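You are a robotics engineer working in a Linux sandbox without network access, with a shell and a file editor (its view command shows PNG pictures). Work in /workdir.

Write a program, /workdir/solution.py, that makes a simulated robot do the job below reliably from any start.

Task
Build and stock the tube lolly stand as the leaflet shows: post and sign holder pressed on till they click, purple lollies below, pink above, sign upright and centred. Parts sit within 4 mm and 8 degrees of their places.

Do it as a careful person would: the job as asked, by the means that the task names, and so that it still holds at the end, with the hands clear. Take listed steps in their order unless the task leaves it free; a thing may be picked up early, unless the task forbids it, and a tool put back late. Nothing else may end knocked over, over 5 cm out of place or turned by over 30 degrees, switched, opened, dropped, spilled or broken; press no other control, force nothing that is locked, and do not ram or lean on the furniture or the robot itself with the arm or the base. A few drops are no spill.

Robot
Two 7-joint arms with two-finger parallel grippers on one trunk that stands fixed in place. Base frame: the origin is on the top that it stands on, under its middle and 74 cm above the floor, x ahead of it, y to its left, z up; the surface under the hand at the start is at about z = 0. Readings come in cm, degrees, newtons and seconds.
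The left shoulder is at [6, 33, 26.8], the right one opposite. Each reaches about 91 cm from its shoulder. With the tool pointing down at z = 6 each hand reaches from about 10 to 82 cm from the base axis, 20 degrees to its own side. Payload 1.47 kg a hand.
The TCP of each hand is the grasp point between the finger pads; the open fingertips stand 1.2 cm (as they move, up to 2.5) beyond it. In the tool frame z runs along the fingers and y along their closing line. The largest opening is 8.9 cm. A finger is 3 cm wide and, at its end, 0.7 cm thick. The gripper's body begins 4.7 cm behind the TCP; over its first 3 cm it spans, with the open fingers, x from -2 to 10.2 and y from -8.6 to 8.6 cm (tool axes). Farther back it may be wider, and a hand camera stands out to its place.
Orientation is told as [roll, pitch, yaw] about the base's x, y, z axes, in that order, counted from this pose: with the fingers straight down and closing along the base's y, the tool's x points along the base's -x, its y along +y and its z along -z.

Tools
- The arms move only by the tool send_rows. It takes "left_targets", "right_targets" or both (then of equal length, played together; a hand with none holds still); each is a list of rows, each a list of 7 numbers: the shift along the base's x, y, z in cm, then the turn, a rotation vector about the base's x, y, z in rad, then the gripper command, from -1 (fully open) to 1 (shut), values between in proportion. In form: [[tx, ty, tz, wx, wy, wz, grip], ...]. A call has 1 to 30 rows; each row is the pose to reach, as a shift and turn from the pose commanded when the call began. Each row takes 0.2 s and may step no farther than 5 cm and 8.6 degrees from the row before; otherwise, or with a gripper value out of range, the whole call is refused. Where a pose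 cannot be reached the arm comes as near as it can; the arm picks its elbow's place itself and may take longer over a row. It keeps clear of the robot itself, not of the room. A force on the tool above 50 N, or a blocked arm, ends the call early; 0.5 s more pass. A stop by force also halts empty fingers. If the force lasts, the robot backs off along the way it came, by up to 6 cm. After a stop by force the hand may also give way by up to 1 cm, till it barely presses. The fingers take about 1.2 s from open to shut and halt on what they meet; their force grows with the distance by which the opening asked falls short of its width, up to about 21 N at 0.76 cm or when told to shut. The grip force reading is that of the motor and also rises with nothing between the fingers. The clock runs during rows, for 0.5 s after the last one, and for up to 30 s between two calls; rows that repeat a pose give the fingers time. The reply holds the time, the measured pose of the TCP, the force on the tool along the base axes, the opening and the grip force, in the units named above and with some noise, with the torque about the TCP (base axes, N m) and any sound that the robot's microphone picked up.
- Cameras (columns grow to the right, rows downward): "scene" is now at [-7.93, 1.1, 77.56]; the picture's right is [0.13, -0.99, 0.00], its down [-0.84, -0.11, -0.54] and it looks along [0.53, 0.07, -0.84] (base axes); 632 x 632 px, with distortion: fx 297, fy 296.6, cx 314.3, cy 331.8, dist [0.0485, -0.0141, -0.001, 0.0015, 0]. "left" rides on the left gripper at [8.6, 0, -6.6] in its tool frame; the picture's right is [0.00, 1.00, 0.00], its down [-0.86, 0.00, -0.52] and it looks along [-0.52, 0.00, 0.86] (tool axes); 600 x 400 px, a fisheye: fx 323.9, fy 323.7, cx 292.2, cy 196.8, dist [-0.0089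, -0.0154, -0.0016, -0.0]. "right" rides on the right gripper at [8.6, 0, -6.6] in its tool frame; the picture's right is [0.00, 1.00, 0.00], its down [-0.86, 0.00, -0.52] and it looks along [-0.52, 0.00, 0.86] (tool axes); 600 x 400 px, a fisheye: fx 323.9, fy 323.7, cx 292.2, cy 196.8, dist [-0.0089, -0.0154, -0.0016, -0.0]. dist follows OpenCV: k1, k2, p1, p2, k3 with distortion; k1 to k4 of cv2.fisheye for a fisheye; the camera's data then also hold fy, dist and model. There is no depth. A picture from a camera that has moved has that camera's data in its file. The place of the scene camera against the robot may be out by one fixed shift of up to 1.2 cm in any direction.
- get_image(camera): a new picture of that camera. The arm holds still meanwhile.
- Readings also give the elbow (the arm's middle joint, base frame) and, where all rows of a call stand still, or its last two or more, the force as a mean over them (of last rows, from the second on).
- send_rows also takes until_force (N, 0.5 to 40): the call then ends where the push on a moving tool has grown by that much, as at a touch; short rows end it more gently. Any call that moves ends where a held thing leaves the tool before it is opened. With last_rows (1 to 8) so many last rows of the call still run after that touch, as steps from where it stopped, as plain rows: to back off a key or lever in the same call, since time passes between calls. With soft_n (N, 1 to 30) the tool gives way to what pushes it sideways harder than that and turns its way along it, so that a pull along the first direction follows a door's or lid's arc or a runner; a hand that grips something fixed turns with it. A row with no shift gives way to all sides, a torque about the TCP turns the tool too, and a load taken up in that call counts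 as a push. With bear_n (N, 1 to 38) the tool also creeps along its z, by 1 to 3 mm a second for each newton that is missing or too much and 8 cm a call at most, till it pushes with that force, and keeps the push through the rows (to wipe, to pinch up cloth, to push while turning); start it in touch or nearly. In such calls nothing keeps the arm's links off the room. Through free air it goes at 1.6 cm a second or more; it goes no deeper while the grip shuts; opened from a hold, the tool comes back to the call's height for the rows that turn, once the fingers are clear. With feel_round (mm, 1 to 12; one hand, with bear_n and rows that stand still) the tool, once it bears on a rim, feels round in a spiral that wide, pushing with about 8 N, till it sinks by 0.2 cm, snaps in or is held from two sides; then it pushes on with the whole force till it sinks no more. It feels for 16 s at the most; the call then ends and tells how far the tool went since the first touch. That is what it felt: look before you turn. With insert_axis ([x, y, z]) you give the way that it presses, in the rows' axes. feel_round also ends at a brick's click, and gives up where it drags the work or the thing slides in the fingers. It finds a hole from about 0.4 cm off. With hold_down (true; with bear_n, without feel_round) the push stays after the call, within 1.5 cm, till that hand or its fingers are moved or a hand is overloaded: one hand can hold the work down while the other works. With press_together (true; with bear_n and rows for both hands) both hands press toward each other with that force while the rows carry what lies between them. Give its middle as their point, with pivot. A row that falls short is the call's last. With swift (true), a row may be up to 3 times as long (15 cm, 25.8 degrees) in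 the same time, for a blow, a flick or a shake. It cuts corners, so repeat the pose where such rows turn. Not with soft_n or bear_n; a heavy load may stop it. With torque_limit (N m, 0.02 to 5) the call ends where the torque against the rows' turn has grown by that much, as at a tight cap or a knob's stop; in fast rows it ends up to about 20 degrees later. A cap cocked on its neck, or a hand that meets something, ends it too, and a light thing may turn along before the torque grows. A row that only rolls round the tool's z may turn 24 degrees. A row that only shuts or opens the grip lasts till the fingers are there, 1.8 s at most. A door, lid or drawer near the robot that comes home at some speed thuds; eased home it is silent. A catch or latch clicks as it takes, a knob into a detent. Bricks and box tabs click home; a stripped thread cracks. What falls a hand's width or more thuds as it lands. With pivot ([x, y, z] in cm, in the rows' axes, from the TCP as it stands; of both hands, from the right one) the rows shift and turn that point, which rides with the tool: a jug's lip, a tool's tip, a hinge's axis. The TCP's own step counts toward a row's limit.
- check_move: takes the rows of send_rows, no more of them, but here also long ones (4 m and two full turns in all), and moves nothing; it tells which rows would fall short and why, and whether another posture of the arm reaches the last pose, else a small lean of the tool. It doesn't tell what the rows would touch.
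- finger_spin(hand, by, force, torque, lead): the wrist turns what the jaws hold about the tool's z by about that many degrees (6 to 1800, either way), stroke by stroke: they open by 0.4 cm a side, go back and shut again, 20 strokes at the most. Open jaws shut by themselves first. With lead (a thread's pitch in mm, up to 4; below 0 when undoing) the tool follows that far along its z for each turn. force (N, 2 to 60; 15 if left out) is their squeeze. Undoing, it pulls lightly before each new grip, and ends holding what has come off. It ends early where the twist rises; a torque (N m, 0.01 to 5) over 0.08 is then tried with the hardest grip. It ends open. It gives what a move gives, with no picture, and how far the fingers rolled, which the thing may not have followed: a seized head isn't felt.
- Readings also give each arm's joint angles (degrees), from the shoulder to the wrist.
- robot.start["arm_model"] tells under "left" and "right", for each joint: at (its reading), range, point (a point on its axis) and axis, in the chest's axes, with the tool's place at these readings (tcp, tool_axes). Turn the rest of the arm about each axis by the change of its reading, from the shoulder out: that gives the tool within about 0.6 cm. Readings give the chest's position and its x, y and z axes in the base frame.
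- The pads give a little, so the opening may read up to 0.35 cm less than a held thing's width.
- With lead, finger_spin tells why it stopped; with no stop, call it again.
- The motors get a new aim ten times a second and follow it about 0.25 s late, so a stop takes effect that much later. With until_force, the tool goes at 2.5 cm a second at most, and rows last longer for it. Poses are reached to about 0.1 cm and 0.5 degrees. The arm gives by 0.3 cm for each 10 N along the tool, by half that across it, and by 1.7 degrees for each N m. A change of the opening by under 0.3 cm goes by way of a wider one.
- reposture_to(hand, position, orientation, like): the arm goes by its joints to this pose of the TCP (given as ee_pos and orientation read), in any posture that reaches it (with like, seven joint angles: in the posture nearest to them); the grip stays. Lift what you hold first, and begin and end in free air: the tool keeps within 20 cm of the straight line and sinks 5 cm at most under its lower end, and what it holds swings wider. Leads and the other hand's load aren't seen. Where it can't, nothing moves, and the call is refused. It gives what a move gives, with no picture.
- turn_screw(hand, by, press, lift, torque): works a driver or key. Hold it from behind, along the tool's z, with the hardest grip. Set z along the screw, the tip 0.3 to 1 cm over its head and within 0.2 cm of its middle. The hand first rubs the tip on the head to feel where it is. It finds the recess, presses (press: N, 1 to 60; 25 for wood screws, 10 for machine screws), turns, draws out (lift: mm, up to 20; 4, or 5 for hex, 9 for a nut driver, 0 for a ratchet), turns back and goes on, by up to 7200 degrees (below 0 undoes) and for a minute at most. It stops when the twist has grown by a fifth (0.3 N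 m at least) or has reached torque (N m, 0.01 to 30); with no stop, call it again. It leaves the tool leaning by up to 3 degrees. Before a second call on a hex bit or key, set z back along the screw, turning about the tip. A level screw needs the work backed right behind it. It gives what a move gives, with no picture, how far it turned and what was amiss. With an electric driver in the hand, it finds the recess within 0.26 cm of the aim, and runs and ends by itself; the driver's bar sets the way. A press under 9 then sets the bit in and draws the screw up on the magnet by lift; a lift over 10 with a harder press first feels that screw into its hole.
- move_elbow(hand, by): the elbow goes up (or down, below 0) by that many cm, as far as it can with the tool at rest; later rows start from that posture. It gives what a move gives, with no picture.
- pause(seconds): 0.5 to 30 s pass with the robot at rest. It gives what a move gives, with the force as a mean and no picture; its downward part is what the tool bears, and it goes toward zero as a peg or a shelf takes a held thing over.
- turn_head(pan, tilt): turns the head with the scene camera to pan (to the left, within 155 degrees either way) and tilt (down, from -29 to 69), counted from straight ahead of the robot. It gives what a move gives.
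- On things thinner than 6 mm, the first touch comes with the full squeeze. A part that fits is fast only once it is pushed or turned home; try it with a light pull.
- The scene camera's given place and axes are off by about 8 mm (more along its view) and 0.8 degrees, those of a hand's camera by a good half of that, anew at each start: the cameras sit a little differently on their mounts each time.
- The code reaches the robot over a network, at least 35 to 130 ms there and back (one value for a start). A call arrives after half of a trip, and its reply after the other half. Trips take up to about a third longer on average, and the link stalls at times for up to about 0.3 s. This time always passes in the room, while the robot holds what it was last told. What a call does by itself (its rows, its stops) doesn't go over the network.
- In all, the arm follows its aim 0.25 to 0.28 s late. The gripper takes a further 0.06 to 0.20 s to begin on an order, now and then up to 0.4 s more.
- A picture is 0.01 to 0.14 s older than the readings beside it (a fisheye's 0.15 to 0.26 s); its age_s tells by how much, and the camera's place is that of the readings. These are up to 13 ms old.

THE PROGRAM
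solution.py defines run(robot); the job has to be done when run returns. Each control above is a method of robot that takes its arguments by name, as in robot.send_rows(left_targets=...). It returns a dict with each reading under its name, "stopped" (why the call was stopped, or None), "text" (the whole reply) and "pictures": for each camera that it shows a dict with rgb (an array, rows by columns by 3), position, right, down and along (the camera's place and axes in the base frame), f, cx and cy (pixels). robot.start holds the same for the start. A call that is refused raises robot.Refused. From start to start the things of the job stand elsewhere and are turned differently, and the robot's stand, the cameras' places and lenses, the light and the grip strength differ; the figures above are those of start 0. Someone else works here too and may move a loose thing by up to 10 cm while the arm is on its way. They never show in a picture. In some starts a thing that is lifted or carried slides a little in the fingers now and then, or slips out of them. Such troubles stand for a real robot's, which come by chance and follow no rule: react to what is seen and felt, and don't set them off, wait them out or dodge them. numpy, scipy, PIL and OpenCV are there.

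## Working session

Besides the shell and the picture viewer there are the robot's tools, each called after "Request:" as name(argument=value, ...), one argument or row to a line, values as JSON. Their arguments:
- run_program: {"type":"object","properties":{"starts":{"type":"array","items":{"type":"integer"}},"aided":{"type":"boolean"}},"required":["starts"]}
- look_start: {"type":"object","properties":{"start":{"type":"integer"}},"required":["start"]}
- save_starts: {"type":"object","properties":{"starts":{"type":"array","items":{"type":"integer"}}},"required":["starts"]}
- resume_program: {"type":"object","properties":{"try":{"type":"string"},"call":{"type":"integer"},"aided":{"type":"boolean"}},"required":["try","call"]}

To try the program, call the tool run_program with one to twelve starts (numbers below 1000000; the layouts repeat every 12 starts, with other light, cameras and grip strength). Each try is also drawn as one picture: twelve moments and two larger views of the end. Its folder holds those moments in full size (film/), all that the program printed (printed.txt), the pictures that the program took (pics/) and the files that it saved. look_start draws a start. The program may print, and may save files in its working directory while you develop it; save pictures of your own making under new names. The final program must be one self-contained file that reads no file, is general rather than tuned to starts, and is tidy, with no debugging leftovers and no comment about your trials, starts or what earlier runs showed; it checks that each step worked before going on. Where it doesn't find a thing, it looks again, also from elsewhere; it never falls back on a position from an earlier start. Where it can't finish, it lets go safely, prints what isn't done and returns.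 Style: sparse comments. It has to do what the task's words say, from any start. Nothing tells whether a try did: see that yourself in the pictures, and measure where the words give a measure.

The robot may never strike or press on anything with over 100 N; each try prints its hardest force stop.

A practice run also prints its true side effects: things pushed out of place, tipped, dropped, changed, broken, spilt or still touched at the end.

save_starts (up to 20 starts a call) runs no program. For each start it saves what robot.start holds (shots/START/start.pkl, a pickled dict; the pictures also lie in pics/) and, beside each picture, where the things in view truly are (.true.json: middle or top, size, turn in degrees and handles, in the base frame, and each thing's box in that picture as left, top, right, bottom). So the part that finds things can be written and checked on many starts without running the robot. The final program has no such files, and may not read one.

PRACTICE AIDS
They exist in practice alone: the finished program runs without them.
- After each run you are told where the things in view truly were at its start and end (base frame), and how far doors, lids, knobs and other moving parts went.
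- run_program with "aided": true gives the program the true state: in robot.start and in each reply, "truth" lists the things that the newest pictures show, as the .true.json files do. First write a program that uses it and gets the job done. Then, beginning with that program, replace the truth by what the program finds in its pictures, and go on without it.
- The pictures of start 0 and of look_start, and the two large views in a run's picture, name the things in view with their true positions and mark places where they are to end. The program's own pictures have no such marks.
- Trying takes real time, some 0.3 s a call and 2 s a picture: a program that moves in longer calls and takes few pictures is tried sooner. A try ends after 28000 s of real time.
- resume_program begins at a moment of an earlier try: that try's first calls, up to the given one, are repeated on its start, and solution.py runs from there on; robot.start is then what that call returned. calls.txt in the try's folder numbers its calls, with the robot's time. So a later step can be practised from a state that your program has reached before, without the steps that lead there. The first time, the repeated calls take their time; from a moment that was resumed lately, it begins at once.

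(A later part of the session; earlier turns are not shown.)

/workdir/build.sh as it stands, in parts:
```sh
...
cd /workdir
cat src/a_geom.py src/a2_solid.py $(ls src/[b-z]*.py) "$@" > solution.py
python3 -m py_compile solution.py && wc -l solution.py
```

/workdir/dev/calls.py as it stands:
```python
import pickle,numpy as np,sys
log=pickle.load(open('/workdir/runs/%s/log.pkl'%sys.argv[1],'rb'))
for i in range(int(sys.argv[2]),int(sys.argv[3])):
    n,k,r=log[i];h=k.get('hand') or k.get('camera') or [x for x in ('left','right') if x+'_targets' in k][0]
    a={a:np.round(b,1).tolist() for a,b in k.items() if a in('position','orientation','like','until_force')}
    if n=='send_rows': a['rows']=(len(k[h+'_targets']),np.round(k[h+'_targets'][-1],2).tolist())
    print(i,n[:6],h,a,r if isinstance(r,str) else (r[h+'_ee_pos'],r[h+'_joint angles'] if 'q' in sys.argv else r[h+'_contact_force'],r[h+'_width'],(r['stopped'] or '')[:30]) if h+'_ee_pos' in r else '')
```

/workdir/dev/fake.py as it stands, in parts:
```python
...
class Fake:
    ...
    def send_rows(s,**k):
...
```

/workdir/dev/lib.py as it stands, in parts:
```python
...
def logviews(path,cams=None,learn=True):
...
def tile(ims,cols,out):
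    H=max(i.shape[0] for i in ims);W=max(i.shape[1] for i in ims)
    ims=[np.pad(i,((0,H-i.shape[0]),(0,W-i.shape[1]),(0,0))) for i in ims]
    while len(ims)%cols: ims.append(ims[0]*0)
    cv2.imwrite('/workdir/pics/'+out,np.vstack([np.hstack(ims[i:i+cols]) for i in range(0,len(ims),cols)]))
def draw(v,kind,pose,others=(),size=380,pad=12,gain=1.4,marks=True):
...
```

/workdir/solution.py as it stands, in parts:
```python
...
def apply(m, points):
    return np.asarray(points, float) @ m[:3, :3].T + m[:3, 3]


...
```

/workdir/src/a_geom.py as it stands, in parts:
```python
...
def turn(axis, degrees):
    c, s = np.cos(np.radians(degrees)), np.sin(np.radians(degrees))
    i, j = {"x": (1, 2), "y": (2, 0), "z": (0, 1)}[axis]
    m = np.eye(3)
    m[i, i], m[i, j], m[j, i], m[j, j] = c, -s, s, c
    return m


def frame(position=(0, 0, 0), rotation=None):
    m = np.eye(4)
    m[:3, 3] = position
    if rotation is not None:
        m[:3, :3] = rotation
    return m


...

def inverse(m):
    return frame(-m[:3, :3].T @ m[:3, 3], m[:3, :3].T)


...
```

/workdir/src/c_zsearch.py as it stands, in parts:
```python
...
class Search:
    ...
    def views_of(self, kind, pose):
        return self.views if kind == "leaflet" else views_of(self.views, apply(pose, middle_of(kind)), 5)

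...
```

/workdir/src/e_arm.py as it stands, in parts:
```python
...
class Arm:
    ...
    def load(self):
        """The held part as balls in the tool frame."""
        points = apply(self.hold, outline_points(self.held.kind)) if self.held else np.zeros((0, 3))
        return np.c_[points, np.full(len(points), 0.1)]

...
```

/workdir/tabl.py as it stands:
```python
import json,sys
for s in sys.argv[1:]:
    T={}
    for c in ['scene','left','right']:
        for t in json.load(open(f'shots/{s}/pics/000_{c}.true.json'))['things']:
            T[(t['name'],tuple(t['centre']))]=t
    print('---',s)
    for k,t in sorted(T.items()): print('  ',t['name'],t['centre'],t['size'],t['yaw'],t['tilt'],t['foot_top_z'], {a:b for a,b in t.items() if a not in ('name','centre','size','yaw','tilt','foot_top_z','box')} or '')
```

View /workdir/start0/pics/000_scene.png

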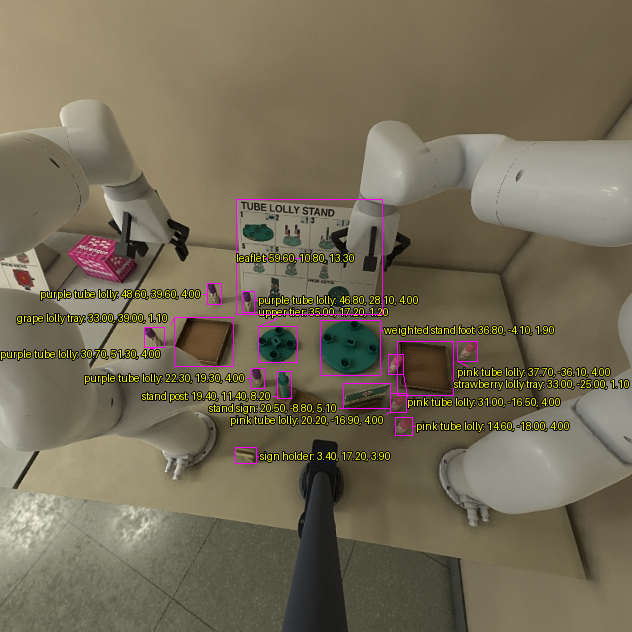

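```bash
cd /workdir && python3 - <<'E'
import re
p='src/a_geom.py';s=open(p).read()
s=s.replace('''def inverse(m):
    return frame(-m[:3, :3].T @ m[:3, 3], m[:3, :3].T)
''','''def inverse(m):
    return np.linalg.inv(m)
''')
open(p,'w').write(s)
E
sed -n 84,96p runs/013_start3/calls.txt | cut -c1-200; python3 dev/calls.py 013_start3 84 122; python3 tabl.py 3 | grep foot
```

```text
84 198.1 s reposture_to
85 199.4 s send_rows
86 203.3 s reposture_to
87 203.7 s get_image
88 204.1 s get_image
89 205.8 s send_rows
90 206.6 s send_rows
91 207.4 s send_rows
92 208.2 s send_rows
93 210.1 s send_rows
94 211.3 s send_rows
95 211.6 s get_image
96 212.0 s get_image
84 repost left {'position': [37.6, 11.8, 21.0], 'orientation': [-0.0, 0.0, 143.1], 'like': [33.9, -15.9, 0.0, 136.4, -0.0, 59.5, -3.0]} ([37.66, 11.74, 21.04], [-0.3, -1.5, 0.0], 2.11, '')
85 send_r left {'rows': (4, [-0.06, 0.02, -8.0, -0.0, 0.0, 0.0, 1.0])} ([37.51, 11.75, 13.27], [0.0, -0.1, 0.4], 2.11, '')
86 repost right {'position': [34.3, -0.5, 17.1], 'orientation': [0.0, -25.0, 75.0], 'like': [46.7, -14.5, 0.0, 149.9, 28.3, 25.0, 128.0]} ([34.3, -0.45, 17.14], [-0.2, 0.0, 0.6], 8.87, '')
87 get_im left {} 
88 get_im right {} 
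89 send_r left {'until_force': 4, 'rows': (3, [0.15, -0.01, -1.56, -0.01, -0.01, 0.0, 1.0])} ([37.63, 11.86, 11.48], [0.1, 0.1, -0.2], 2.11, '')
90 send_r left {'rows': (1, [0.01, -0.09, 0.22, -0.0, -0.01, -0.0, 1.0])} ([37.7, 11.72, 11.72], [-0.3, -0.3, 0.4], 2.11, '')
91 send_r left {'rows': (1, [-0.06, 0.05, -0.02, 0.0, 0.0, -0.0, 1.0])} ([37.71, 11.73, 11.71], [0.1, 0.3, -0.7], 2.11, '')
92 send_r left {'rows': (1, [-0.07, 0.04, -0.01, 0.01, -0.0, 0.0, 1.0])} ([37.57, 11.77, 11.7], [-0.1, -0.1, -0.1], 2.11, '')
93 send_r left {'until_force': 3, 'rows': (17, [0.0, 0.0, -3.2, 0.0, 0.0, 0.0, 1.0])} ([37.68, 11.71, 10.87], [0.0, -0.7, -0.3], 2.11, 'stopped in row 7 (left hand): ')
94 send_r left {'rows': (3, [0.0, 0.0, 1.23, 0.0, 0.0, 0.0, 1.0])} ([37.56, 11.74, 12.11], [-0.5, 0.2, 0.3], 2.11, '')
95 get_im left {} 
96 get_im right {} 
97 send_r left {'rows': (1, [0.06, 0.01, -0.41, -0.0, 0.0, 0.0, 1.0])} ([37.63, 11.89, 11.75], [0.5, -0.2, -1.2], 2.11, '')
98 send_r left {'rows': (1, [-0.01, -0.14, -0.05, 0.0, -0.0, -0.01, 1.0])} ([37.52, 11.64, 11.67], [0.0, 0.7, -0.8], 2.11, '')
99 send_r left {'rows': (1, [0.1, 0.11, 0.03, -0.01, -0.0, 0.0, 1.0])} ([37.73, 11.84, 11.67], [0.0, 0.7, -0.9], 2.11, '')
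100 send_r left {'rows': (1, [-0.11, -0.09, 0.03, 0.0, -0.0, 0.0, 1.0])} ([37.55, 11.69, 11.76], [0.3, -0.1, -0.4], 2.11, '')
101 send_r left {'until_force': 3, 'rows': (17, [0.0, 0.0, -3.26, 0.0, 0.0, 0.0, 1.0])} ([37.58, 11.58, 10.98], [0.3, 0.0, 0.3], 2.11, 'stopped in row 6 (left hand): ')
102 send_r left {'rows': (3, [0.0, 0.0, 1.12, 0.0, 0.0, 0.0, 1.0])} ([37.65, 11.67, 12.13], [-0.2, 0.7, -0.2], 2.11, '')
103 get_im left {} 
104 get_im right {} 
105 send_r left {'rows': (1, [0.11, -0.01, -0.46, 0.0, -0.0, -0.01, 1.0])} ([37.77, 11.56, 11.58], [-0.7, 0.2, -0.2], 2.11, '')
106 send_r left {'rows': (1, [-0.01, 0.1, 0.09, -0.01, 0.0, 0.0, 1.0])} ([37.7, 11.79, 11.66], [-1.1, 0.5, -0.5], 2.11, '')
107 send_r left {'rows': (1, [0.06, -0.13, 0.01, 0.0, 0.0, -0.0, 1.0])} ([37.84, 11.64, 11.78], [-0.2, 0.7, -0.6], 2.11, '')
108 send_r left {'rows': (1, [-0.08, 0.02, -0.11, -0.0, -0.0, -0.0, 1.0])} ([37.69, 11.69, 11.52], [-0.5, -0.2, -0.1], 2.11, '')
109 send_r left {'until_force': 3, 'rows': (16, [0.0, 0.0, -3.05, 0.0, 0.0, 0.0, 1.0])} ([37.75, 11.68, 11.01], [-0.1, 0.3, -0.3], 2.11, 'stopped in row 5 (left hand): ')
110 send_r left {'rows': (3, [0.0, 0.0, 1.06, 0.0, 0.0, 0.0, 1.0])} ([37.75, 11.68, 12.05], [-0.2, 0.6, -0.5], 2.11, '')
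111 get_im left {} 
112 get_im right {} 
113 send_r left {'rows': (1, [-0.26, 0.2, -0.32, 0.0, 0.0, -0.0, 1.0])} ([37.39, 11.84, 11.76], [-0.3, -0.9, 0.7], 2.11, '')
114 send_r left {'rows': (1, [0.1, 0.04, -0.03, -0.0, -0.01, 0.01, 1.0])} ([37.46, 11.81, 11.66], [-0.1, 0.2, -0.1], 2.11, '')
115 send_r left {'rows': (1, [0.03, 0.07, 0.07, 0.0, 0.0, -0.0, 1.0])} ([37.59, 11.99, 11.86], [-0.5, 0.8, -1.1], 2.11, '')
116 send_r left {'rows': (1, [-0.1, -0.11, -0.13, 0.0, 0.0, -0.0, 1.0])} ([37.39, 11.81, 11.62], [-0.3, 0.3, 0.3], 2.11, '')
117 send_r left {'until_force': 3, 'rows': (16, [0.0, 0.0, -3.09, 0.0, 0.0, 0.0, 1.0])} ([37.51, 11.81, 9.64], [0.1, -0.2, 0.2], 2.11, 'stopped in row 12 (left hand):')
118 send_r left {'rows': (2, [0.0, 0.0, 0.0, 0.0, 0.0, 0.0, 0.32])} ([37.51, 11.81, 9.64], [0.1, 1.0, -0.3], 3.01, '')
119 send_r left {'rows': (5, [-0.07, 0.03, 6.0, 0.0, 0.0, 0.0, 0.32])} ([37.29, 11.91, 15.68], [0.6, -0.1, -1.0], 3.01, '')
120 get_im left {} 
121 get_im right {} 
   weighted stand foot [36.8, 5.2, 1.9] [17.2, 17.2, 3.8] -97.0 0 [0.0, 3.8] 
```

```bash
cd /workdir && cat > /tmp/e1.py <<'E'
import numpy as np
np.set_printoptions(precision=2,suppress=True,linewidth=200)
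def run(robot):
    out=open('dev.txt','w');S=[robot.start]
    def P(): return np.array(S[0]['left_ee_pos'])
    def rows(d,n=1,**k):
        S[0]=robot.send_rows(left_targets=[[*(np.array(d,float)*(i+1)/n),0,0,0,1] for i in range(n)],**k);return S[0]
    def truth():
        T=robot.get_image(camera='right')['truth'];f=[t for t in T if 'foot' in t['name']][0];l=min([t for t in T if 'purple' in t['name']],key=lambda t:np.linalg.norm(np.array(t['centre'])-P()))
        return 'foot',f['centre'][:2],f['yaw'],'lolly',np.array(l['centre'])-P(),l['tilt']
    def say(*a): print(*a,file=out,flush=True)
    S[0]=rows((0,0,0))
    say(P(),*truth())
    for i in range(5): rows((0,0,0));say('still',P())
    for i in range(6): rows((0,0,0.3*(-1)**i),2);say('updown',P())
    for mode in ('f8','soft','bear','feel'):
        for off in ((0,0),(.15,0),(0,.15),(-.25,0),(0,-.25),(.28,.28)):
            rows(np.array((37.6+off[0],11.75+off[1],11.6))-P(),2);p0=P();t0=S[0]['clock']
            try:
                if mode=='f8': r=rows((0,0,-3),15,until_force=8)
                if mode=='soft': r=rows((0,0,-3),15,until_force=8,soft_n=1.5)
                if mode=='bear': r=rows((0,0,0),12,bear_n=8,soft_n=1.5)
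                if mode=='feel': r=rows((0,0,0),3,bear_n=8,feel_round=5)
            except robot.Refused as e: say(mode,'refused',e);break
            say(mode,off,p0-(37.6,11.75,9.73),'->',P()-(37.6,11.75,9.73),r['left_contact_force'],'%.1fs'%(r['clock']-t0),r['stopped'],[l for l in r['text'].split('\n') if not l.startswith(('left','right','chest','head','clock','taken','truth'))])
            rows((0,0,12.2-P()[2]),6);say('      ',*truth())
E
cp /tmp/e1.py solution.py
```

```text
(no output)
```

Request:
resume_program(
  try="013_start3",
  call=88,
  aided=true,
)

```text
start 3: the program ran to its end; ended at 388 s after 109 calls; force stops 0; side effects: stand grape3 is still touched; picture: runs/014_start3/film.png
truly, at the start (base frame, cm): weighted stand foot middle [36.8, 5.2, 1.9], turned -97.0 degrees; upper tier middle [17.4, 23.2, 1.2], turned 96.0 degrees; stand sign middle [16.3, -14.7, 5.1], turned -63.0 degrees; purple tube lolly middle [54.4, 40.1, 4.0], turned -158.0 degrees; purple tube lolly middle [15.2, 13.3, 4.0], turned 74.0 degrees; purple tube lolly middle [31.8, 32.3, 4.4], turned -62.0 degrees; purple tube lolly middle [33.8, 19.6, 4.0], turned 64.0 degrees; pink tube lolly middle [50.0, -23.4, 4.0], turned 96.0 degrees; pink tube lolly middle [45.5, -28.9, 4.0], turned -65.0 degrees; pink tube lolly middle [37.4, -10.2, 4.0], turned 164.0 degrees; pink tube lolly middle [33.7, -16.1, 4.0], turned -132.0 degrees; stand post middle [21.8, 6.5, 8.2], turned -91.0 degrees; sign holder middle [14.3, -4.8, 3.9], turned 36.0 degrees; grape lolly tray middle [37.3, 30.8, 1.1], turned -89.0 degrees; leaflet middle [59.2, 3.6, 13.3], turned -94.0 degrees; parts block middle [21.8, 3.0, 1.3], turned -91.0 degrees
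truly, at the end (base frame, cm): weighted stand foot middle [36.8, 5.2, 1.9], turned -97.0 degrees; upper tier middle [17.4, 23.2, 1.2], turned 96.0 degrees; purple tube lolly middle [54.4, 40.1, 4.0], turned -158.0 degrees; purple tube lolly middle [15.2, 13.3, 4.0], turned 74.0 degrees; purple tube lolly middle [31.8, 32.3, 4.4], turned -62.0 degrees; purple tube lolly middle [35.0, 14.0, 9.4], turned 98.0 degrees; pink tube lolly middle [50.0, -23.4, 4.0], turned 96.0 degrees; pink tube lolly middle [45.5, -28.9, 4.0], turned -65.0 degrees; pink tube lolly middle [37.4, -10.2, 4.0], turned 164.0 degrees; pink tube lolly middle [33.7, -16.1, 4.0], turned -132.0 degrees; stand post middle [21.8, 6.5, 8.2], turned -91.0 degrees; sign holder middle [14.3, -4.8, 3.9], turned 36.0 degrees; parts block middle [21.8, 3.0, 1.3], turned -91.0 degrees; grape lolly tray middle [37.3, 30.8, 1.1], turned -89.0 degrees; leaflet middle [59.2, 3.6, 13.3], turned -94.0 degrees; strawberry lolly tray middle [33.0, -30.0, 1.1], turned -90.0 degrees
```

```bash
cd /workdir && cut -c1-330 runs/014_start3/dev.txt
```

```text
[37.49 11.83 13.23] foot [36.8, 5.2] -97.0 lolly [ 0.01 -0.03 -3.83] 0
still [37.49 11.83 13.23]
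still [37.49 11.83 13.23]
still [37.49 11.83 13.23]
still [37.49 11.83 13.23]
still [37.49 11.83 13.23]
updown [37.48 11.83 13.54]
updown [37.52 11.79 13.13]
updown [37.57 11.79 13.42]
updown [37.49 11.61 13.06]
updown [37.5  11.68 13.35]
updown [37.55 11.79 13.  ]
f8 (0, 0) [-0.05 -0.13  1.94] -> [ 0.11 -0.04 -0.08] [0.5, 0.1, 0.8] 3.2s stopped in row 13 (left hand): the force on the tool changed by as much as was asked; the commanded pose now lies on the row's line, as far along as the tool got ["stopped in row 13 (left hand): the force on the tool changed by as much as was asked; the co
       foot [36.8, 5.2] -97.0 lolly [ 0.01  0.04 -3.8 ] 2
f8 (0.15, 0) [0.11 0.09 1.76] -> [ 0.23 -0.06 -0.08] [-0.6, -0.9, 0.4] 3.1s stopped in row 13 (left hand): the force on the tool changed by as much as was asked; the commanded pose now lies on the row's line, as far along as the tool got ["stopped in row 13 (left hand): the force on the tool changed by as much as was asked; the 
       foot [36.8, 5.2] -97.0 lolly [-0.02  0.07 -3.83] 2
f8 (0, 0.15) [-0.1  0.2  1.9] -> [-0.06  0.19  1.27] [-0.5, -0.1, 1.0] 1.9s stopped in row 7 (left hand): the force on the tool changed by as much as was asked; the commanded pose now lies on the row's line, as far along as the tool got ["stopped in row 7 (left hand): the force on the tool changed by as much as was asked; the co
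       foot [36.8, 5.2] -97.0 lolly [-0.01 -0.02 -3.77] 4
f8 (-0.25, 0) [-0.3  -0.03  1.72] -> [-0.2  -0.02  1.26] [-0.9, 0.6, 1.6] 1.9s stopped in row 7 (left hand): the force on the tool changed by as much as was asked; the commanded pose now lies on the row's line, as far along as the tool got ["stopped in row 7 (left hand): the force on the tool changed by as much as was asked; the
       foot [36.8, 5.2] -97.0 lolly [-0.12  0.09 -3.76] 6
f8 (0, -0.25) [-0.07 -0.37  1.9 ] -> [-0.05 -0.36  1.25] [0.4, 0.6, 1.0] 2.0s stopped in row 7 (left hand): the force on the tool changed by as much as was asked; the commanded pose now lies on the row's line, as far along as the tool got ["stopped in row 7 (left hand): the force on the tool changed by as much as was asked; the 
       foot [36.8, 5.2] -97.0 lolly [-0.16  0.07 -3.8 ] 7
f8 (0.28, 0.28) [0.25 0.3  1.78] -> [0.24 0.25 1.26] [0.2, 0.4, 1.0] 1.8s stopped in row 6 (left hand): the force on the tool changed by as much as was asked; the commanded pose now lies on the row's line, as far along as the tool got ["stopped in row 6 (left hand): the force on the tool changed by as much as was asked; the comm
       foot [36.8, 5.2] -97.0 lolly [-0.21  0.18 -3.74] 9
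soft (0, 0) [ 0.08 -0.07  1.91] -> [ 0.15 -0.13  1.17] [0.2, 0.1, 1.3] 1.9s stopped in row 7 (left hand): the force on the tool changed by as much as was asked; the commanded pose now lies on the row's line, as far along as the tool got ["stopped in row 7 (left hand): the force on the tool changed by as much as was asked; the co
       foot [36.8, 5.2] -97.0 lolly [-0.26  0.17 -3.75] 10
soft (0.15, 0) [ 0.08 -0.1   1.88] -> [ 0.14 -0.1   1.2 ] [0.5, 0.7, 2.2] 1.9s stopped in row 7 (left hand): the force on the tool changed by as much as was asked; the commanded pose now lies on the row's line, as far along as the tool got ["stopped in row 7 (left hand): the force on the tool changed by as much as was asked; the
       foot [36.8, 5.2] -97.0 lolly [-0.27  0.2  -3.78] 12
soft (0, 0.15) [0.04 0.21 1.84] -> [0.12 0.08 1.23] [-0.1, -0.2, 1.8] 1.9s stopped in row 7 (left hand): the force on the tool changed by as much as was asked; the commanded pose now lies on the row's line, as far along as the tool got ["stopped in row 7 (left hand): the force on the tool changed by as much as was asked; the com
       foot [36.8, 5.2] -97.0 lolly [-0.26  0.21 -3.77] 14
soft (-0.25, 0) [-0.35  0.15  1.76] -> [-0.19  0.06  1.23] [-0.2, 0.3, 0.6] 1.9s stopped in row 7 (left hand): the force on the tool changed by as much as was asked; the commanded pose now lies on the row's line, as far along as the tool got ["stopped in row 7 (left hand): the force on the tool changed by as much as was asked; t
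       foot [36.8, 5.2] -97.0 lolly [-0.37  0.28 -3.78] 16
soft (0, -0.25) [-0.04 -0.24  1.85] -> [ 0.1  -0.29  1.17] [0.4, 0.6, 1.4] 1.8s stopped in row 7 (left hand): the force on the tool changed by as much as was asked; the commanded pose now lies on the row's line, as far along as the tool got ["stopped in row 7 (left hand): the force on the tool changed by as much as was asked; th
       foot [36.8, 5.2] -97.0 lolly [-0.38  0.26 -3.75] 18
soft (0.28, 0.28) [0.27 0.27 1.92] -> [0.34 0.18 1.19] [0.0, 0.3, 1.4] 2.0s stopped in row 8 (left hand): the force on the tool changed by as much as was asked; the commanded pose now lies on the row's line, as far along as the tool got ["stopped in row 8 (left hand): the force on the tool changed by as much as was asked; the co
       foot [36.8, 5.2] -97.0 lolly [-0.44  0.23 -3.74] 19
bear (0, 0) [-0.02 -0.06  1.93] -> [ 0.15 -0.16  1.12] [0.8, 0.6, 7.2] 3.0s None []
       foot [36.8, 5.2] -97.0 lolly [-0.48  0.33 -3.69] 20
bear (0.15, 0) [0.15 0.06 1.86] -> [ 0.38 -0.11  1.08] [0.4, -1.7, 6.5] 3.0s None []
       foot [36.8, 5.2] -97.0 lolly [-0.49  0.31 -3.7 ] 22
bear (0, 0.15) [0.16 0.24 1.8 ] -> [0.3  0.07 1.12] [0.6, 0.0, 7.0] 3.0s None []
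       foot [36.8, 5.2] -97.0 lolly [-0.58  0.37 -3.6 ] 25
bear (-0.25, 0) [-0.15 -0.07  1.89] -> [-0.33  0.05 -0.4 ] [-1.4, 0.2, 4.8] 3.0s None []
       foot [36.8, 5.2] -97.0 lolly [-0.65  0.43 -3.53] 29
bear (0, -0.25) [-0.03 -0.26  1.84] -> [-0.15 -0.17 -0.57] [-1.3, 0.9, 5.4] 3.0s None []
       foot [36.8, 5.2] -97.0 lolly [-0.71  0.56 -3.49] 33
bear (0.28, 0.28) [0.4  0.38 1.8 ] -> [ 0.47  0.32 -0.69] [-0.5, -0.1, 6.4] 3.0s None []
       foot [36.8, 5.2] -97.0 lolly [-0.81  0.56 -3.47] 36
feel (0, 0) [-0.14  0.07  1.89] -> [-0.86  0.32 -2.91] [-1.0, -0.2, 0.0] 10.6s stopped in row 3 (left hand): it sank and bears again, or is held from two sides; the commanded pose is now the measured one ['the left tool went since the first touch: [-0.7, 0.28, -2.15]', 'stopped in row 3 (left hand): it sank and bears again, or i
       foot [36.8, 5.2] -97.0 lolly [-1.13  0.97 -3.11] 54
feel (0.15, 0) [ 0.15 -0.03  1.89] -> [-0.89  0.78 -3.19] [-0.5, 0.8, -0.2] 7.3s stopped in row 3 (left hand): it sank and bears again, or is held from two sides; the commanded pose is now the measured one ['the left tool went since the first touch: [-0.56, 0.42, -0.53]', 'stopped in row 3 (left hand): it sank and bears again, o
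       foot [36.8, 5.2] -97.0 lolly [-1.23  0.93 -3.07] 56
feel (0, 0.15) [-0.02  0.1   1.92] -> [-1.58  0.99 -3.65] [-1.3, 0.1, 0.5] 9.0s stopped in row 3 (left hand): it sank and bears again, or is held from two sides; the commanded pose is now the measured one ['the left tool went since the first touch: [-0.92, 0.44, -0.64]', 'stopped in row 3 (left hand): it sank and bears again, or
       foot [36.8, 5.2] -97.0 lolly [-1.27  0.97 -3.02] 56
feel (-0.25, 0) [-0.16 -0.21  1.83] -> [-1.6   0.77 -3.57] [-0.8, 0.1, 0.4] 10.7s stopped in row 3 (left hand): it sank and bears again, or is held from two sides; the commanded pose is now the measured one ['the left tool went since the first touch: [-0.84, 0.55, -0.65]', 'stopped in row 3 (left hand): it sank and bears again, 
       foot [36.8, 5.2] -97.0 lolly [-1.32  0.98 -3.06] 57
feel (0, -0.25) [-0.09 -0.28  1.8 ] -> [-1.8   0.69 -3.7 ] [-0.2, -0.2, 0.9] 13.3s stopped in row 3 (left hand): it sank and bears again, or is held from two sides; the commanded pose is now the measured one ['the left tool went since the first touch: [-0.98, 0.48, -0.71]', 'stopped in row 3 (left hand): it sank and bears again,
       foot [36.8, 5.2] -97.0 lolly [-1.34  1.03 -3.02] 58
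feel (0.28, 0.28) [0.36 0.23 1.93] -> [-1.39  1.34 -3.75] [-1.3, 1.0, -0.5] 10.3s stopped in row 3 (left hand): it sank and bears again, or is held from two sides; the commanded pose is now the measured one ['the left tool went since the first touch: [-1.01, 0.59, -0.69]', 'stopped in row 3 (left hand): it sank and bears again, 
       foot [36.8, 5.2] -97.0 lolly [-1.36  1.03 -3.  ] 59
```

```bash
cd /workdir && cat > /tmp/e2.py <<'E'
import numpy as np
from scipy.spatial.transform import Rotation
np.set_printoptions(precision=2,suppress=True,linewidth=200)
def run(robot):
    out=open('dev.txt','w');S=[robot.start];G=[1]
    def P(): return np.array(S[0]['left_ee_pos'])
    def R(): return Rotation.from_euler('xyz',S[0]['left_orientation'],degrees=True)
    def tip(): return P()+R().apply((0,0,-7.9))-(37.6,11.75,1.8)
    def rows(d,n=1,w=(0,0,0),**k):
        S[0]=robot.send_rows(left_targets=[[*(np.array([*d,*w],float)*(i+1)/n),G[0]] for i in range(n)],**k);return S[0]
    def truth():
        T=robot.get_image(camera='right')['truth'];f=[t for t in T if 'foot' in t['name']][0];l=min([t for t in T if 'purple' in t['name']],key=lambda t:np.linalg.norm(np.array(t['centre'])-P()))
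        return 'foot',f['centre'][:2],f['yaw'],'lolly',np.array(l['centre'])-P(),l['tilt']
    def say(*a): print(*a,file=out,flush=True)
    def goto(off,z,tol):
        for i in range(12):
            e=np.array((*off,z))-tip()
            if np.linalg.norm(e[:2])<tol and abs(e[2])<.2: break
            w=(Rotation.from_euler('z',143.1,degrees=True)*R().inv()).as_rotvec()*.5
            rows(e*(.6,.6,1) if i else e,2,w)
        return i
    rows((0,0,0))
    for mode,offs in (('bear',[(0,0)]*3+[(.08,-.06),(-.08,.06),(.06,.08),(-.06,-.08),(.12,-.09),(-.12,.09),(.09,.12),(-.09,-.12)]),('feel',[(.2,-.15),(-.2,.15),(.15,.2),(-.15,-.2),(.3,0),(0,.35)])):
        for off in offs:
            n=goto(off,1.7,.04);p0=tip();t0=S[0]['clock']
            if mode=='bear': r=rows((0,0,0),12,bear_n=2)
            if mode=='feel': r=rows((0,0,0),3,bear_n=4,feel_round=5)
            say(mode,off,'n',n,p0,'->',tip(),r['left_contact_force'],'%.1fs'%(r['clock']-t0),(r['stopped'] or '')[:80],[l[:60] for l in r['text'].split('\n') if not l.startswith(('left','right','chest','head','clock','taken','truth','stopped'))],*truth())
            for k in range(10):
                if tip()[2]<.6: break
                rows((0,0,.4),2);goto(np.random.randn(2)*.03*k,1.7,.05);rows((0,0,0),12,bear_n=2)
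            else: say('stuck');return
            G[0]=.3;rows((0,0,0),2);goto((0,0),0,.04);G[0]=1;rows((0,0,0));rows((0,0,0),2);rows((0,0,1.8),6)
E
cp /tmp/e2.py solution.py
```

```text
(no output)
```

Request:
resume_program(
  try="013_start3",
  call=88,
  aided=true,
)

```text
start 3: the program ran to its end; ended at 279 s after 55 calls; force stops 0; side effects: stand grape3 is still touched; picture: runs/015_start3/film.png
truly, at the start (base frame, cm): weighted stand foot middle [36.8, 5.2, 1.9], turned -97.0 degrees; upper tier middle [17.4, 23.2, 1.2], turned 96.0 degrees; stand sign middle [16.3, -14.7, 5.1], turned -63.0 degrees; purple tube lolly middle [54.4, 40.1, 4.0], turned -158.0 degrees; purple tube lolly middle [15.2, 13.3, 4.0], turned 74.0 degrees; purple tube lolly middle [31.8, 32.3, 4.4], turned -62.0 degrees; purple tube lolly middle [33.8, 19.6, 4.0], turned 64.0 degrees; pink tube lolly middle [50.0, -23.4, 4.0], turned 96.0 degrees; pink tube lolly middle [45.5, -28.9, 4.0], turned -65.0 degrees; pink tube lolly middle [37.4, -10.2, 4.0], turned 164.0 degrees; pink tube lolly middle [33.7, -16.1, 4.0], turned -132.0 degrees; stand post middle [21.8, 6.5, 8.2], turned -91.0 degrees; sign holder middle [14.3, -4.8, 3.9], turned 36.0 degrees; grape lolly tray middle [37.3, 30.8, 1.1], turned -89.0 degrees; leaflet middle [59.2, 3.6, 13.3], turned -94.0 degrees; parts block middle [21.8, 3.0, 1.3], turned -91.0 degrees
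truly, at the end (base frame, cm): weighted stand foot middle [36.8, 5.2, 1.9], turned -97.0 degrees; upper tier middle [17.4, 23.2, 1.2], turned 96.0 degrees; stand sign middle [16.3, -14.7, 5.1], turned -63.0 degrees; purple tube lolly middle [54.4, 40.1, 4.0], turned -158.0 degrees; purple tube lolly middle [15.2, 13.3, 4.0], turned 74.0 degrees; purple tube lolly middle [31.8, 32.3, 4.4], turned -62.0 degrees; purple tube lolly middle [37.6, 11.6, 7.0], turned 117.0 degrees; pink tube lolly middle [37.4, -10.2, 4.0], turned 164.0 degrees; pink tube lolly middle [33.7, -16.1, 4.0], turned -132.0 degrees; stand post middle [21.8, 6.5, 8.2], turned -91.0 degrees; sign holder middle [14.3, -4.8, 3.9], turned 36.0 degrees; parts block middle [21.8, 3.0, 1.3], turned -91.0 degrees; grape lolly tray middle [37.3, 30.8, 1.1], turned -89.0 degrees; leaflet middle [59.2, 3.6, 13.3], turned -94.0 degrees; sign rest middle [16.3, -14.7, 1.0], turned -63.0 degrees
```

```bash
cd /workdir && cut -c1-330 runs/015_start3/dev.txt
```

```text
bear (0, 0) n 4 [-0.02  0.01  1.65] -> [-0.03  0.01  0.64] [0.2, -0.3, -0.4] 3.0s  [] foot [36.8, 5.2] -97.0 lolly [ 0.02 -0.05 -3.84] 0
stuck
```

```bash
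cd /workdir && python3 - <<'E'
s=open('/tmp/e2.py').read()
s=s.replace("if tip()[2]<.6: break","if tip()[2]<1.0: rows((0,0,0),12,bear_n=3);break")
open('/tmp/e2.py','w').write(s)
E
cp /tmp/e2.py solution.py
```

```text
(no output)
```

Request:
resume_program(
  try="013_start3",
  call=88,
  aided=true,
)

```text
start 3: the program ran to its end; ended at 660 s after 356 calls; force stops 0; side effects: stand grape3 is still touched; picture: runs/016_start3/film.png
truly, at the start (base frame, cm): weighted stand foot middle [36.8, 5.2, 1.9], turned -97.0 degrees; upper tier middle [17.4, 23.2, 1.2], turned 96.0 degrees; stand sign middle [16.3, -14.7, 5.1], turned -63.0 degrees; purple tube lolly middle [54.4, 40.1, 4.0], turned -158.0 degrees; purple tube lolly middle [15.2, 13.3, 4.0], turned 74.0 degrees; purple tube lolly middle [31.8, 32.3, 4.4], turned -62.0 degrees; purple tube lolly middle [33.8, 19.6, 4.0], turned 64.0 degrees; pink tube lolly middle [50.0, -23.4, 4.0], turned 96.0 degrees; pink tube lolly middle [45.5, -28.9, 4.0], turned -65.0 degrees; pink tube lolly middle [37.4, -10.2, 4.0], turned 164.0 degrees; pink tube lolly middle [33.7, -16.1, 4.0], turned -132.0 degrees; stand post middle [21.8, 6.5, 8.2], turned -91.0 degrees; sign holder middle [14.3, -4.8, 3.9], turned 36.0 degrees; grape lolly tray middle [37.3, 30.8, 1.1], turned -89.0 degrees; leaflet middle [59.2, 3.6, 13.3], turned -94.0 degrees; parts block middle [21.8, 3.0, 1.3], turned -91.0 degrees
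truly, at the end (base frame, cm): weighted stand foot middle [36.8, 5.2, 1.9], turned -97.0 degrees; upper tier middle [17.4, 23.2, 1.2], turned 96.0 degrees; stand sign middle [16.3, -14.7, 5.1], turned -63.0 degrees; purple tube lolly middle [54.4, 40.1, 4.0], turned -158.0 degrees; purple tube lolly middle [15.2, 13.3, 4.0], turned 74.0 degrees; purple tube lolly middle [31.8, 32.3, 4.4], turned -62.0 degrees; purple tube lolly middle [37.6, 11.8, 7.7], turned 117.0 degrees; pink tube lolly middle [37.4, -10.2, 4.0], turned 164.0 degrees; pink tube lolly middle [33.7, -16.1, 4.0], turned -132.0 degrees; stand post middle [21.8, 6.5, 8.2], turned -91.0 degrees; sign holder middle [14.3, -4.8, 3.9], turned 36.0 degrees; parts block middle [21.8, 3.0, 1.3], turned -91.0 degrees; grape lolly tray middle [37.3, 30.8, 1.1], turned -89.0 degrees; leaflet middle [59.2, 3.6, 13.3], turned -94.0 degrees; sign rest middle [16.3, -14.7, 1.0], turned -63.0 degrees
```

```bash
cd /workdir && cut -c1-330 runs/016_start3/dev.txt
```

```text
bear (0, 0) n 4 [-0.02  0.01  1.65] -> [-0.03  0.01  0.64] [0.2, -0.3, -0.4] 3.0s  [] foot [36.8, 5.2] -97.0 lolly [ 0.02 -0.05 -3.84] 0
bear (0, 0) n 3 [-0.02 -0.01  1.67] -> [ 0.01 -0.02  0.62] [0.8, 0.1, -0.7] 2.9s  [] foot [36.8, 5.2] -97.0 lolly [ 0.06 -0.07 -3.72] 1
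bear (0, 0) n 11 [-0.05  0.07  1.64] -> [0.01 0.06 0.65] [0.5, -0.5, -0.1] 3.0s  [] foot [36.8, 5.2] -97.0 lolly [ 0.02 -0.03 -3.95] 0
bear (0.08, -0.06) n 11 [ 0.08 -0.21  1.71] -> [ 0.08 -0.18  1.28] [-0.1, 0.6, -0.8] 3.0s  [] foot [36.8, 5.2] -97.0 lolly [ 0.01  0.04 -3.88] 0
bear (-0.08, 0.06) n 2 [-0.11  0.07  1.72] -> [-0.07  0.    0.84] [0.4, -0.3, 0.8] 3.2s  [] foot [36.8, 5.2] -97.0 lolly [-0.01 -0.02 -3.94] 0
bear (0.06, 0.08) n 10 [0.09 0.07 1.77] -> [0.08 0.09 0.76] [-0.9, -0.4, 0.5] 3.0s  [] foot [36.8, 5.2] -97.0 lolly [ 0.02 -0.06 -3.96] 1
bear (-0.06, -0.08) n 11 [ 0.02 -0.08  1.69] -> [ 0.   -0.08  0.86] [-0.2, -0.3, 0.0] 3.0s  [] foot [36.8, 5.2] -97.0 lolly [ 0.01  0.02 -3.86] 0
bear (0.12, -0.09) n 11 [ 0.   -0.09  1.66] -> [ 0.05 -0.08  1.29] [0.4, 0.8, 2.2] 3.0s  [] foot [36.8, 5.2] -97.0 lolly [-0.04  0.01 -3.99] 1
bear (-0.12, 0.09) n 11 [-0.04  0.16  1.74] -> [-0.04  0.1   1.13] [0.3, -1.3, 2.7] 3.0s  [] foot [36.8, 5.2] -97.0 lolly [ 0.06 -0.03 -3.83] 0
bear (0.09, 0.12) n 2 [0.11 0.1  1.53] -> [0.04 0.1  1.07] [-1.7, 0.0, 0.5] 3.0s  [] foot [36.8, 5.2] -97.0 lolly [ 0.06 -0.03 -3.77] 0
bear (-0.09, -0.12) n 11 [ 0.01 -0.08  1.69] -> [-0.05 -0.04  0.72] [1.6, 0.4, 0.1] 3.0s  [] foot [36.8, 5.2] -97.0 lolly [ 0.06  0.03 -3.72] 0
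feel (0.2, -0.15) n 11 [ 0.15 -0.09  1.58] -> [-0.06  0.06  0.  ] [0.1, 0.7, 0.3] 6.1s stopped in row 3 (left hand): it sank and bears again, or is held from two sides ['the left tool went since the first touch: [-0.2, 0.15, -1.38'] foot [36.8, 5.2] -97.0 lolly [ 0.04 -0.07 -3.9 ] 0
feel (-0.2, 0.15) n 4 [-0.19  0.17  1.68] -> [0.04 0.07 0.01] [-1.0, 0.3, 0.9] 4.5s stopped in row 3 (left hand): it sank and bears again, or is held from two sides ['the left tool went since the first touch: [0.14, -0.04, -1.2'] foot [36.8, 5.2] -97.0 lolly [ 0.1  -0.05 -3.91] 0
feel (0.15, 0.2) n 9 [0.13 0.21 1.63] -> [ 0.03 -0.08 -0.04] [1.1, 0.1, 0.9] 5.3s stopped in row 3 (left hand): it sank and bears again, or is held from two sides ['the left tool went since the first touch: [-0.05, -0.2, -1.3'] foot [36.8, 5.2] -97.0 lolly [-0.01 -0.01 -3.86] 1
feel (-0.15, -0.2) n 4 [-0.18 -0.19  1.72] -> [0.04 0.05 0.06] [-0.2, -0.3, 0.4] 6.0s stopped in row 3 (left hand): it sank and bears again, or is held from two sides ['the left tool went since the first touch: [0.16, 0.23, -1.38'] foot [36.8, 5.2] -97.0 lolly [ 0.01 -0.03 -3.96] 1
feel (0.3, 0) n 2 [0.29 0.03 1.71] -> [ 0.07 -0.03  0.04] [0.4, 0.1, 0.0] 5.6s stopped in row 3 (left hand): it sank and bears again, or is held from two sides ['the left tool went since the first touch: [-0.21, 0.02, -1.3'] foot [36.8, 5.2] -97.0 lolly [-0.01 -0.03 -3.94] 1
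feel (0, 0.35) n 6 [0.02 0.34 1.71] -> [ 0.2  -0.18  0.04] [1.1, -0.2, 0.2] 7.2s stopped in row 3 (left hand): it sank and bears again, or is held from two sides ['the left tool went since the first touch: [0.11, -0.34, -1.3'] foot [36.8, 5.2] -97.0 lolly [-0.09  0.02 -3.94] 2
```

```bash
cd /workdir && grep -n -E "!|refused|snap|thud|PICK (post|holder|tier|sign)" runs/013_start{0,1,9}/dev.txt | cut -c1-220 | awk -F: '{k=$1 substr($0,index($0,"!"),60); if(c[k]++<2) print}' | head -50; python3 dev/calls.py 013_start3 250 257;  python3 dev/calls.py 013_start3 316 322; python3 tabl.py 1 | cut -c1-120
```

```text
runs/013_start0/dev.txt:6:  83   [reposture_to ['heard: thud']]
runs/013_start0/dev.txt:7:  83   ! place the purple slipped out of the fingers
runs/013_start1/dev.txt:54: 210 PICK post left [20.43 10.17  0.8 ] lean 0 cost 0.2 pitch 0
runs/013_start1/dev.txt:68: 251   [send_rows ['heard: snap']]
runs/013_start1/dev.txt:71: 253 PICK tier left [34.15 23.32  0.  ] lean 0 cost 2.3 pitch 0
runs/013_start9/dev.txt:72: 284 PICK post left [12.88  4.17  0.8 ] lean 0 cost 0.2 pitch 0
runs/013_start9/dev.txt:85: 325   [send_rows ['heard: snap']]
runs/013_start9/dev.txt:88: 327 PICK tier left [15.53 17.6   0.  ] lean 0 cost 3.8 pitch 15
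runs/013_start9/dev.txt:95: 355 PICK holder right [ 29.29 -15.78   0.  ] lean 0 cost 1.0 pitch 0
runs/013_start9/dev.txt:102: 381   [send_rows ['heard: snap']]
runs/013_start9/dev.txt:132: 474   ! pick there is no free way for the right arm
runs/013_start9/dev.txt:137: 511   ! pick there is no free way for the right arm
250 get_im right {} 
251 send_r left {'rows': (1, [0.01, -0.2, 0.05, 0.03, -0.0, 0.0, 1.0])} ([36.79, 4.81, 18.06], [0.6, 1.2, 0.1], 0.84, '')
252 send_r left {'rows': (1, [-0.02, 0.11, 0.04, 0.0, 0.0, 0.0, 1.0])} ([36.76, 4.98, 18.12], [-0.9, -0.2, -1.0], 0.84, '')
253 send_r left {'rows': (1, [0.01, -0.06, -0.02, -0.0, -0.01, 0.0, 1.0])} ([36.76, 4.96, 18.11], [0.7, -0.1, -0.5], 0.84, '')
254 send_r left {'until_force': 3, 'rows': (19, [0.0, 0.0, -3.61, 0.0, 0.0, 0.0, 1.0])} ([36.79, 4.84, 16.84], [0.4, -0.6, 0.3], 0.84, 'stopped in row 9 (left hand): ')
255 send_r left {'until_force': 14, 'rows': (27, [0.0, 0.0, -2.6, 0.0, 0.0, 0.0, 1.0])} ([36.8, 5.0, 15.26], [0.7, 2.5, 1.3], 0.84, 'stopped in row 23 (left hand):')
256 send_r left {'rows': (2, [0.0, 0.0, 0.0, 0.0, 0.0, 0.0, 0.61])} ([36.74, 4.89, 15.27], [0.8, -1.0, 1.2], 1.74, '')
316 send_r left {'rows': (1, [-0.06, 0.08, 0.0, -0.0, 0.0, 0.01, 1.0])} ([36.68, 5.18, 25.31], [0.0, 0.2, 0.0], 1.43, '')
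317 send_r left {'rows': (1, [0.1, -0.01, -0.1, 0.0, 0.0, -0.0, 1.0])} ([36.82, 5.24, 25.17], [-0.3, 0.4, -0.2], 1.43, '')
318 send_r left {'rows': (1, [-0.04, -0.07, 0.04, -0.0, 0.0, -0.0, 1.0])} ([36.82, 5.25, 25.29], [-0.8, 0.3, 0.0], 1.43, '')
319 send_r left {'until_force': 3, 'rows': (18, [0.0, 0.0, -3.48, 0.0, 0.0, 0.0, 1.0])} ([36.78, 5.24, 24.01], [1.1, -1.2, -2.4], 1.43, 'stopped in row 8 (left hand): ')
320 send_r left {'until_force': 14, 'rows': (25, [0.0, 0.0, -2.46, 0.0, 0.0, 0.0, 1.0])} ([36.89, 5.04, 23.06], [-0.3, 0.2, 0.3], 1.43, 'stopped in row 21 (left hand):')
321 send_r left {'rows': (2, [0.0, 0.0, 0.0, 0.0, 0.0, 0.0, 0.48])} ([36.77, 5.19, 23.06], [0.2, 0.7, 0.6], 2.35, '')
--- 1
   grape lolly tray [33.0, 39.0, 1.1] [13.5, 14.0, 2.2] -90.0 0 [0.0, 2.2] 
   leaflet [57.8, 14.1, 13.3] [42.0, 19.3, 26.5] -91.0 0 [0.0, 26.5] 
   pink tube lolly [26.5, -16.5, 4.0] [2.2, 2.2, 8.0] -11.0 0 [0.0, 8.0] 
   pink tube lolly [29.3, -22.8, 4.4] [2.2, 2.2, 8.0] -167.0 0 [0.4, 8.4] 
   pink tube lolly [35.5, -33.9, 4.4] [2.2, 2.2, 8.0] 132.0 0 [0.4, 8.4] 
   pink tube lolly [48.2, -19.1, 4.0] [2.2, 2.2, 8.0] -57.0 0 [0.0, 8.0] 
   purple tube lolly [6.8, 12.1, 4.0] [2.2, 2.2, 8.0] 19.0 0 [0.0, 8.0] 
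   purple tube lolly [13.8, 43.5, 4.0] [2.2, 2.2, 8.0] 22.0 0 [0.0, 8.0] 
   purple tube lolly [19.4, 18.9, 4.0] [2.2, 2.2, 8.0] 9.0 0 [0.0, 8.0] 
   purple tube lolly [38.9, 50.4, 4.0] [2.2, 2.2, 8.0] 110.0 0 [0.0, 8.0] 
   sign holder [23.6, -4.0, 0.8] [4.0, 1.6, 7.8] 176.0 92 [-0.2, 1.7] 
   sign rest [29.3, -8.9, 1.0] [8.0, 5.0, 2.0] -123.0 0 [0.0, 2.0] 
   stand post [20.3, 10.2, 8.2] [2.7, 2.7, 14.7] -83.0 0 [0.8, 15.5] 
   stand sign [29.3, -8.8, 5.1] [11.0, 0.3, 9.0] -123.0 0 [0.6, 9.6] 
   upper tier [34.1, 23.3, 1.2] [11.4, 11.4, 2.4] -98.0 0 [0.0, 2.4] 
   weighted stand foot [35.8, 6.4, 1.9] [17.2, 17.2, 3.8] -90.0 0 [0.0, 3.8] 
```

```bash
cd /workdir && python3 dev/calls.py 013_start0 78 90 | cut -c1-260; python3 - <<'E'
exec(open('/workdir/dev/lib.py').read())
log=pickle.load(open('runs/013_start0/log.pkl','rb'))
for i in (83,84): print(i,log[i][2]['stopped'])
V=logviews('006_start1',learn=False)
vs=views_of(V,np.array([23.6,-4,1.]),4)
tile([draw(v,'holder',frame((23.6,-4,.8),turn('z',176)@turn('x',-92))@frame((0,0,-3.9)),pad=70,marks=False) for v in vs],4,'a.png')
E
```

```text
78 send_r left {'until_force': 4, 'rows': (9, [0.05, 0.02, -4.04, -0.0, 0.0, 0.0, 0.16])} ([48.69, 39.58, 7.87], [-0.4, -0.2, 0.3], 3.73, '')
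79 send_r left {'rows': (1, [0.0, 0.0, 0.0, 0.0, 0.0, 0.0, 1.0])} ([48.78, 39.59, 7.83], [-0.6, 0.7, 0.3], 2.15, '')
80 send_r left {'rows': (2, [0.0, 0.0, 0.0, 0.0, 0.0, 0.0, 1.0])} ([48.78, 39.59, 7.83], [0.5, -0.3, 1.0], 2.15, '')
81 send_r left {'until_force': 10, 'rows': (7, [0.0, 0.0, 3.5, 0.0, 0.0, 0.0, 1.0])} ([48.81, 39.6, 11.44], [0.9, -1.1, -0.8], 2.15, '')
82 send_r left {'rows': (4, [0.0, 0.0, 8.0, 0.0, 0.0, 0.0, 1.0])} ([48.8, 39.58, 19.37], [-1.0, -0.4, -1.1], 2.15, '')
83 repost left {'position': [37.8, 2.4, 21.0], 'orientation': [0.0, 0.0, 142.0], 'like': [43.9, -4.2, 0.0, 124.7, -0.0, 59.5, 5.9]} ([37.8, 2.32, 21.01], [0.2, -0.5, 0.1], 0.01, '')
84 repost left {'position': [41.0, 33.0, 40.0], 'orientation': [-0.0, 0.0, -180.0], 'like': [0.0, -22.9, 0.0, 111.1, -0.0, 91.8, 0.0]} ([38.03, 2.57, 21.1], [0.7, 1.2, 0.8], 0.01, 'stopped (left hand): the held ')
85 repost left {'position': [41.0, 33.0, 40.0], 'orientation': [-0.0, 0.0, -180.0], 'like': [0.0, -22.9, 0.0, 111.1, -0.0, 91.8, 0.0]} ([41.03, 33.04, 39.97], [-0.5, 0.0, 0.0], 0.01, '')
86 send_r left {'rows': (2, [0.0, 0.0, 0.0, 0.0, 0.0, 0.0, -1.0])} ([41.04, 33.03, 39.96], [-0.4, 0.4, 0.0], 8.91, '')
87 repost left {'position': [36.3, 38.0, 33.9], 'orientation': [-0.0, 5.0, 180.0], 'like': [-10.0, -37.7, 0.0, 132.8, 0.9, 80.0, -10.1]} ([36.3, 38.05, 33.92], [0.1, 0.2, 0.5], 8.91, '')
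88 get_im left {} 
89 repost left {'position': [21.5, 52.3, 32.7], 'orientation': [-0.0, 8.0, -140.0], 'like': [-52.9, -53.6, 0.0, 143.7, 1.8, 82.1, -13.1]} ([21.43, 52.32, 32.68], [-1.1, -0.2, -0.5], 8.91, '')
83 None
84 stopped (left hand): the held thing left the tool; the commanded pose is now the measured one
numpy/_core/fromnumeric.py:3860: RuntimeWarning: Mean of empty slice.
  return _methods._mean(a, axis=axis, dtype=dtype,
numpy/_core/_methods.py:144: RuntimeWarning: invalid value encountered in scalar divide
  ret = ret.dtype.type(ret / rcount)
```

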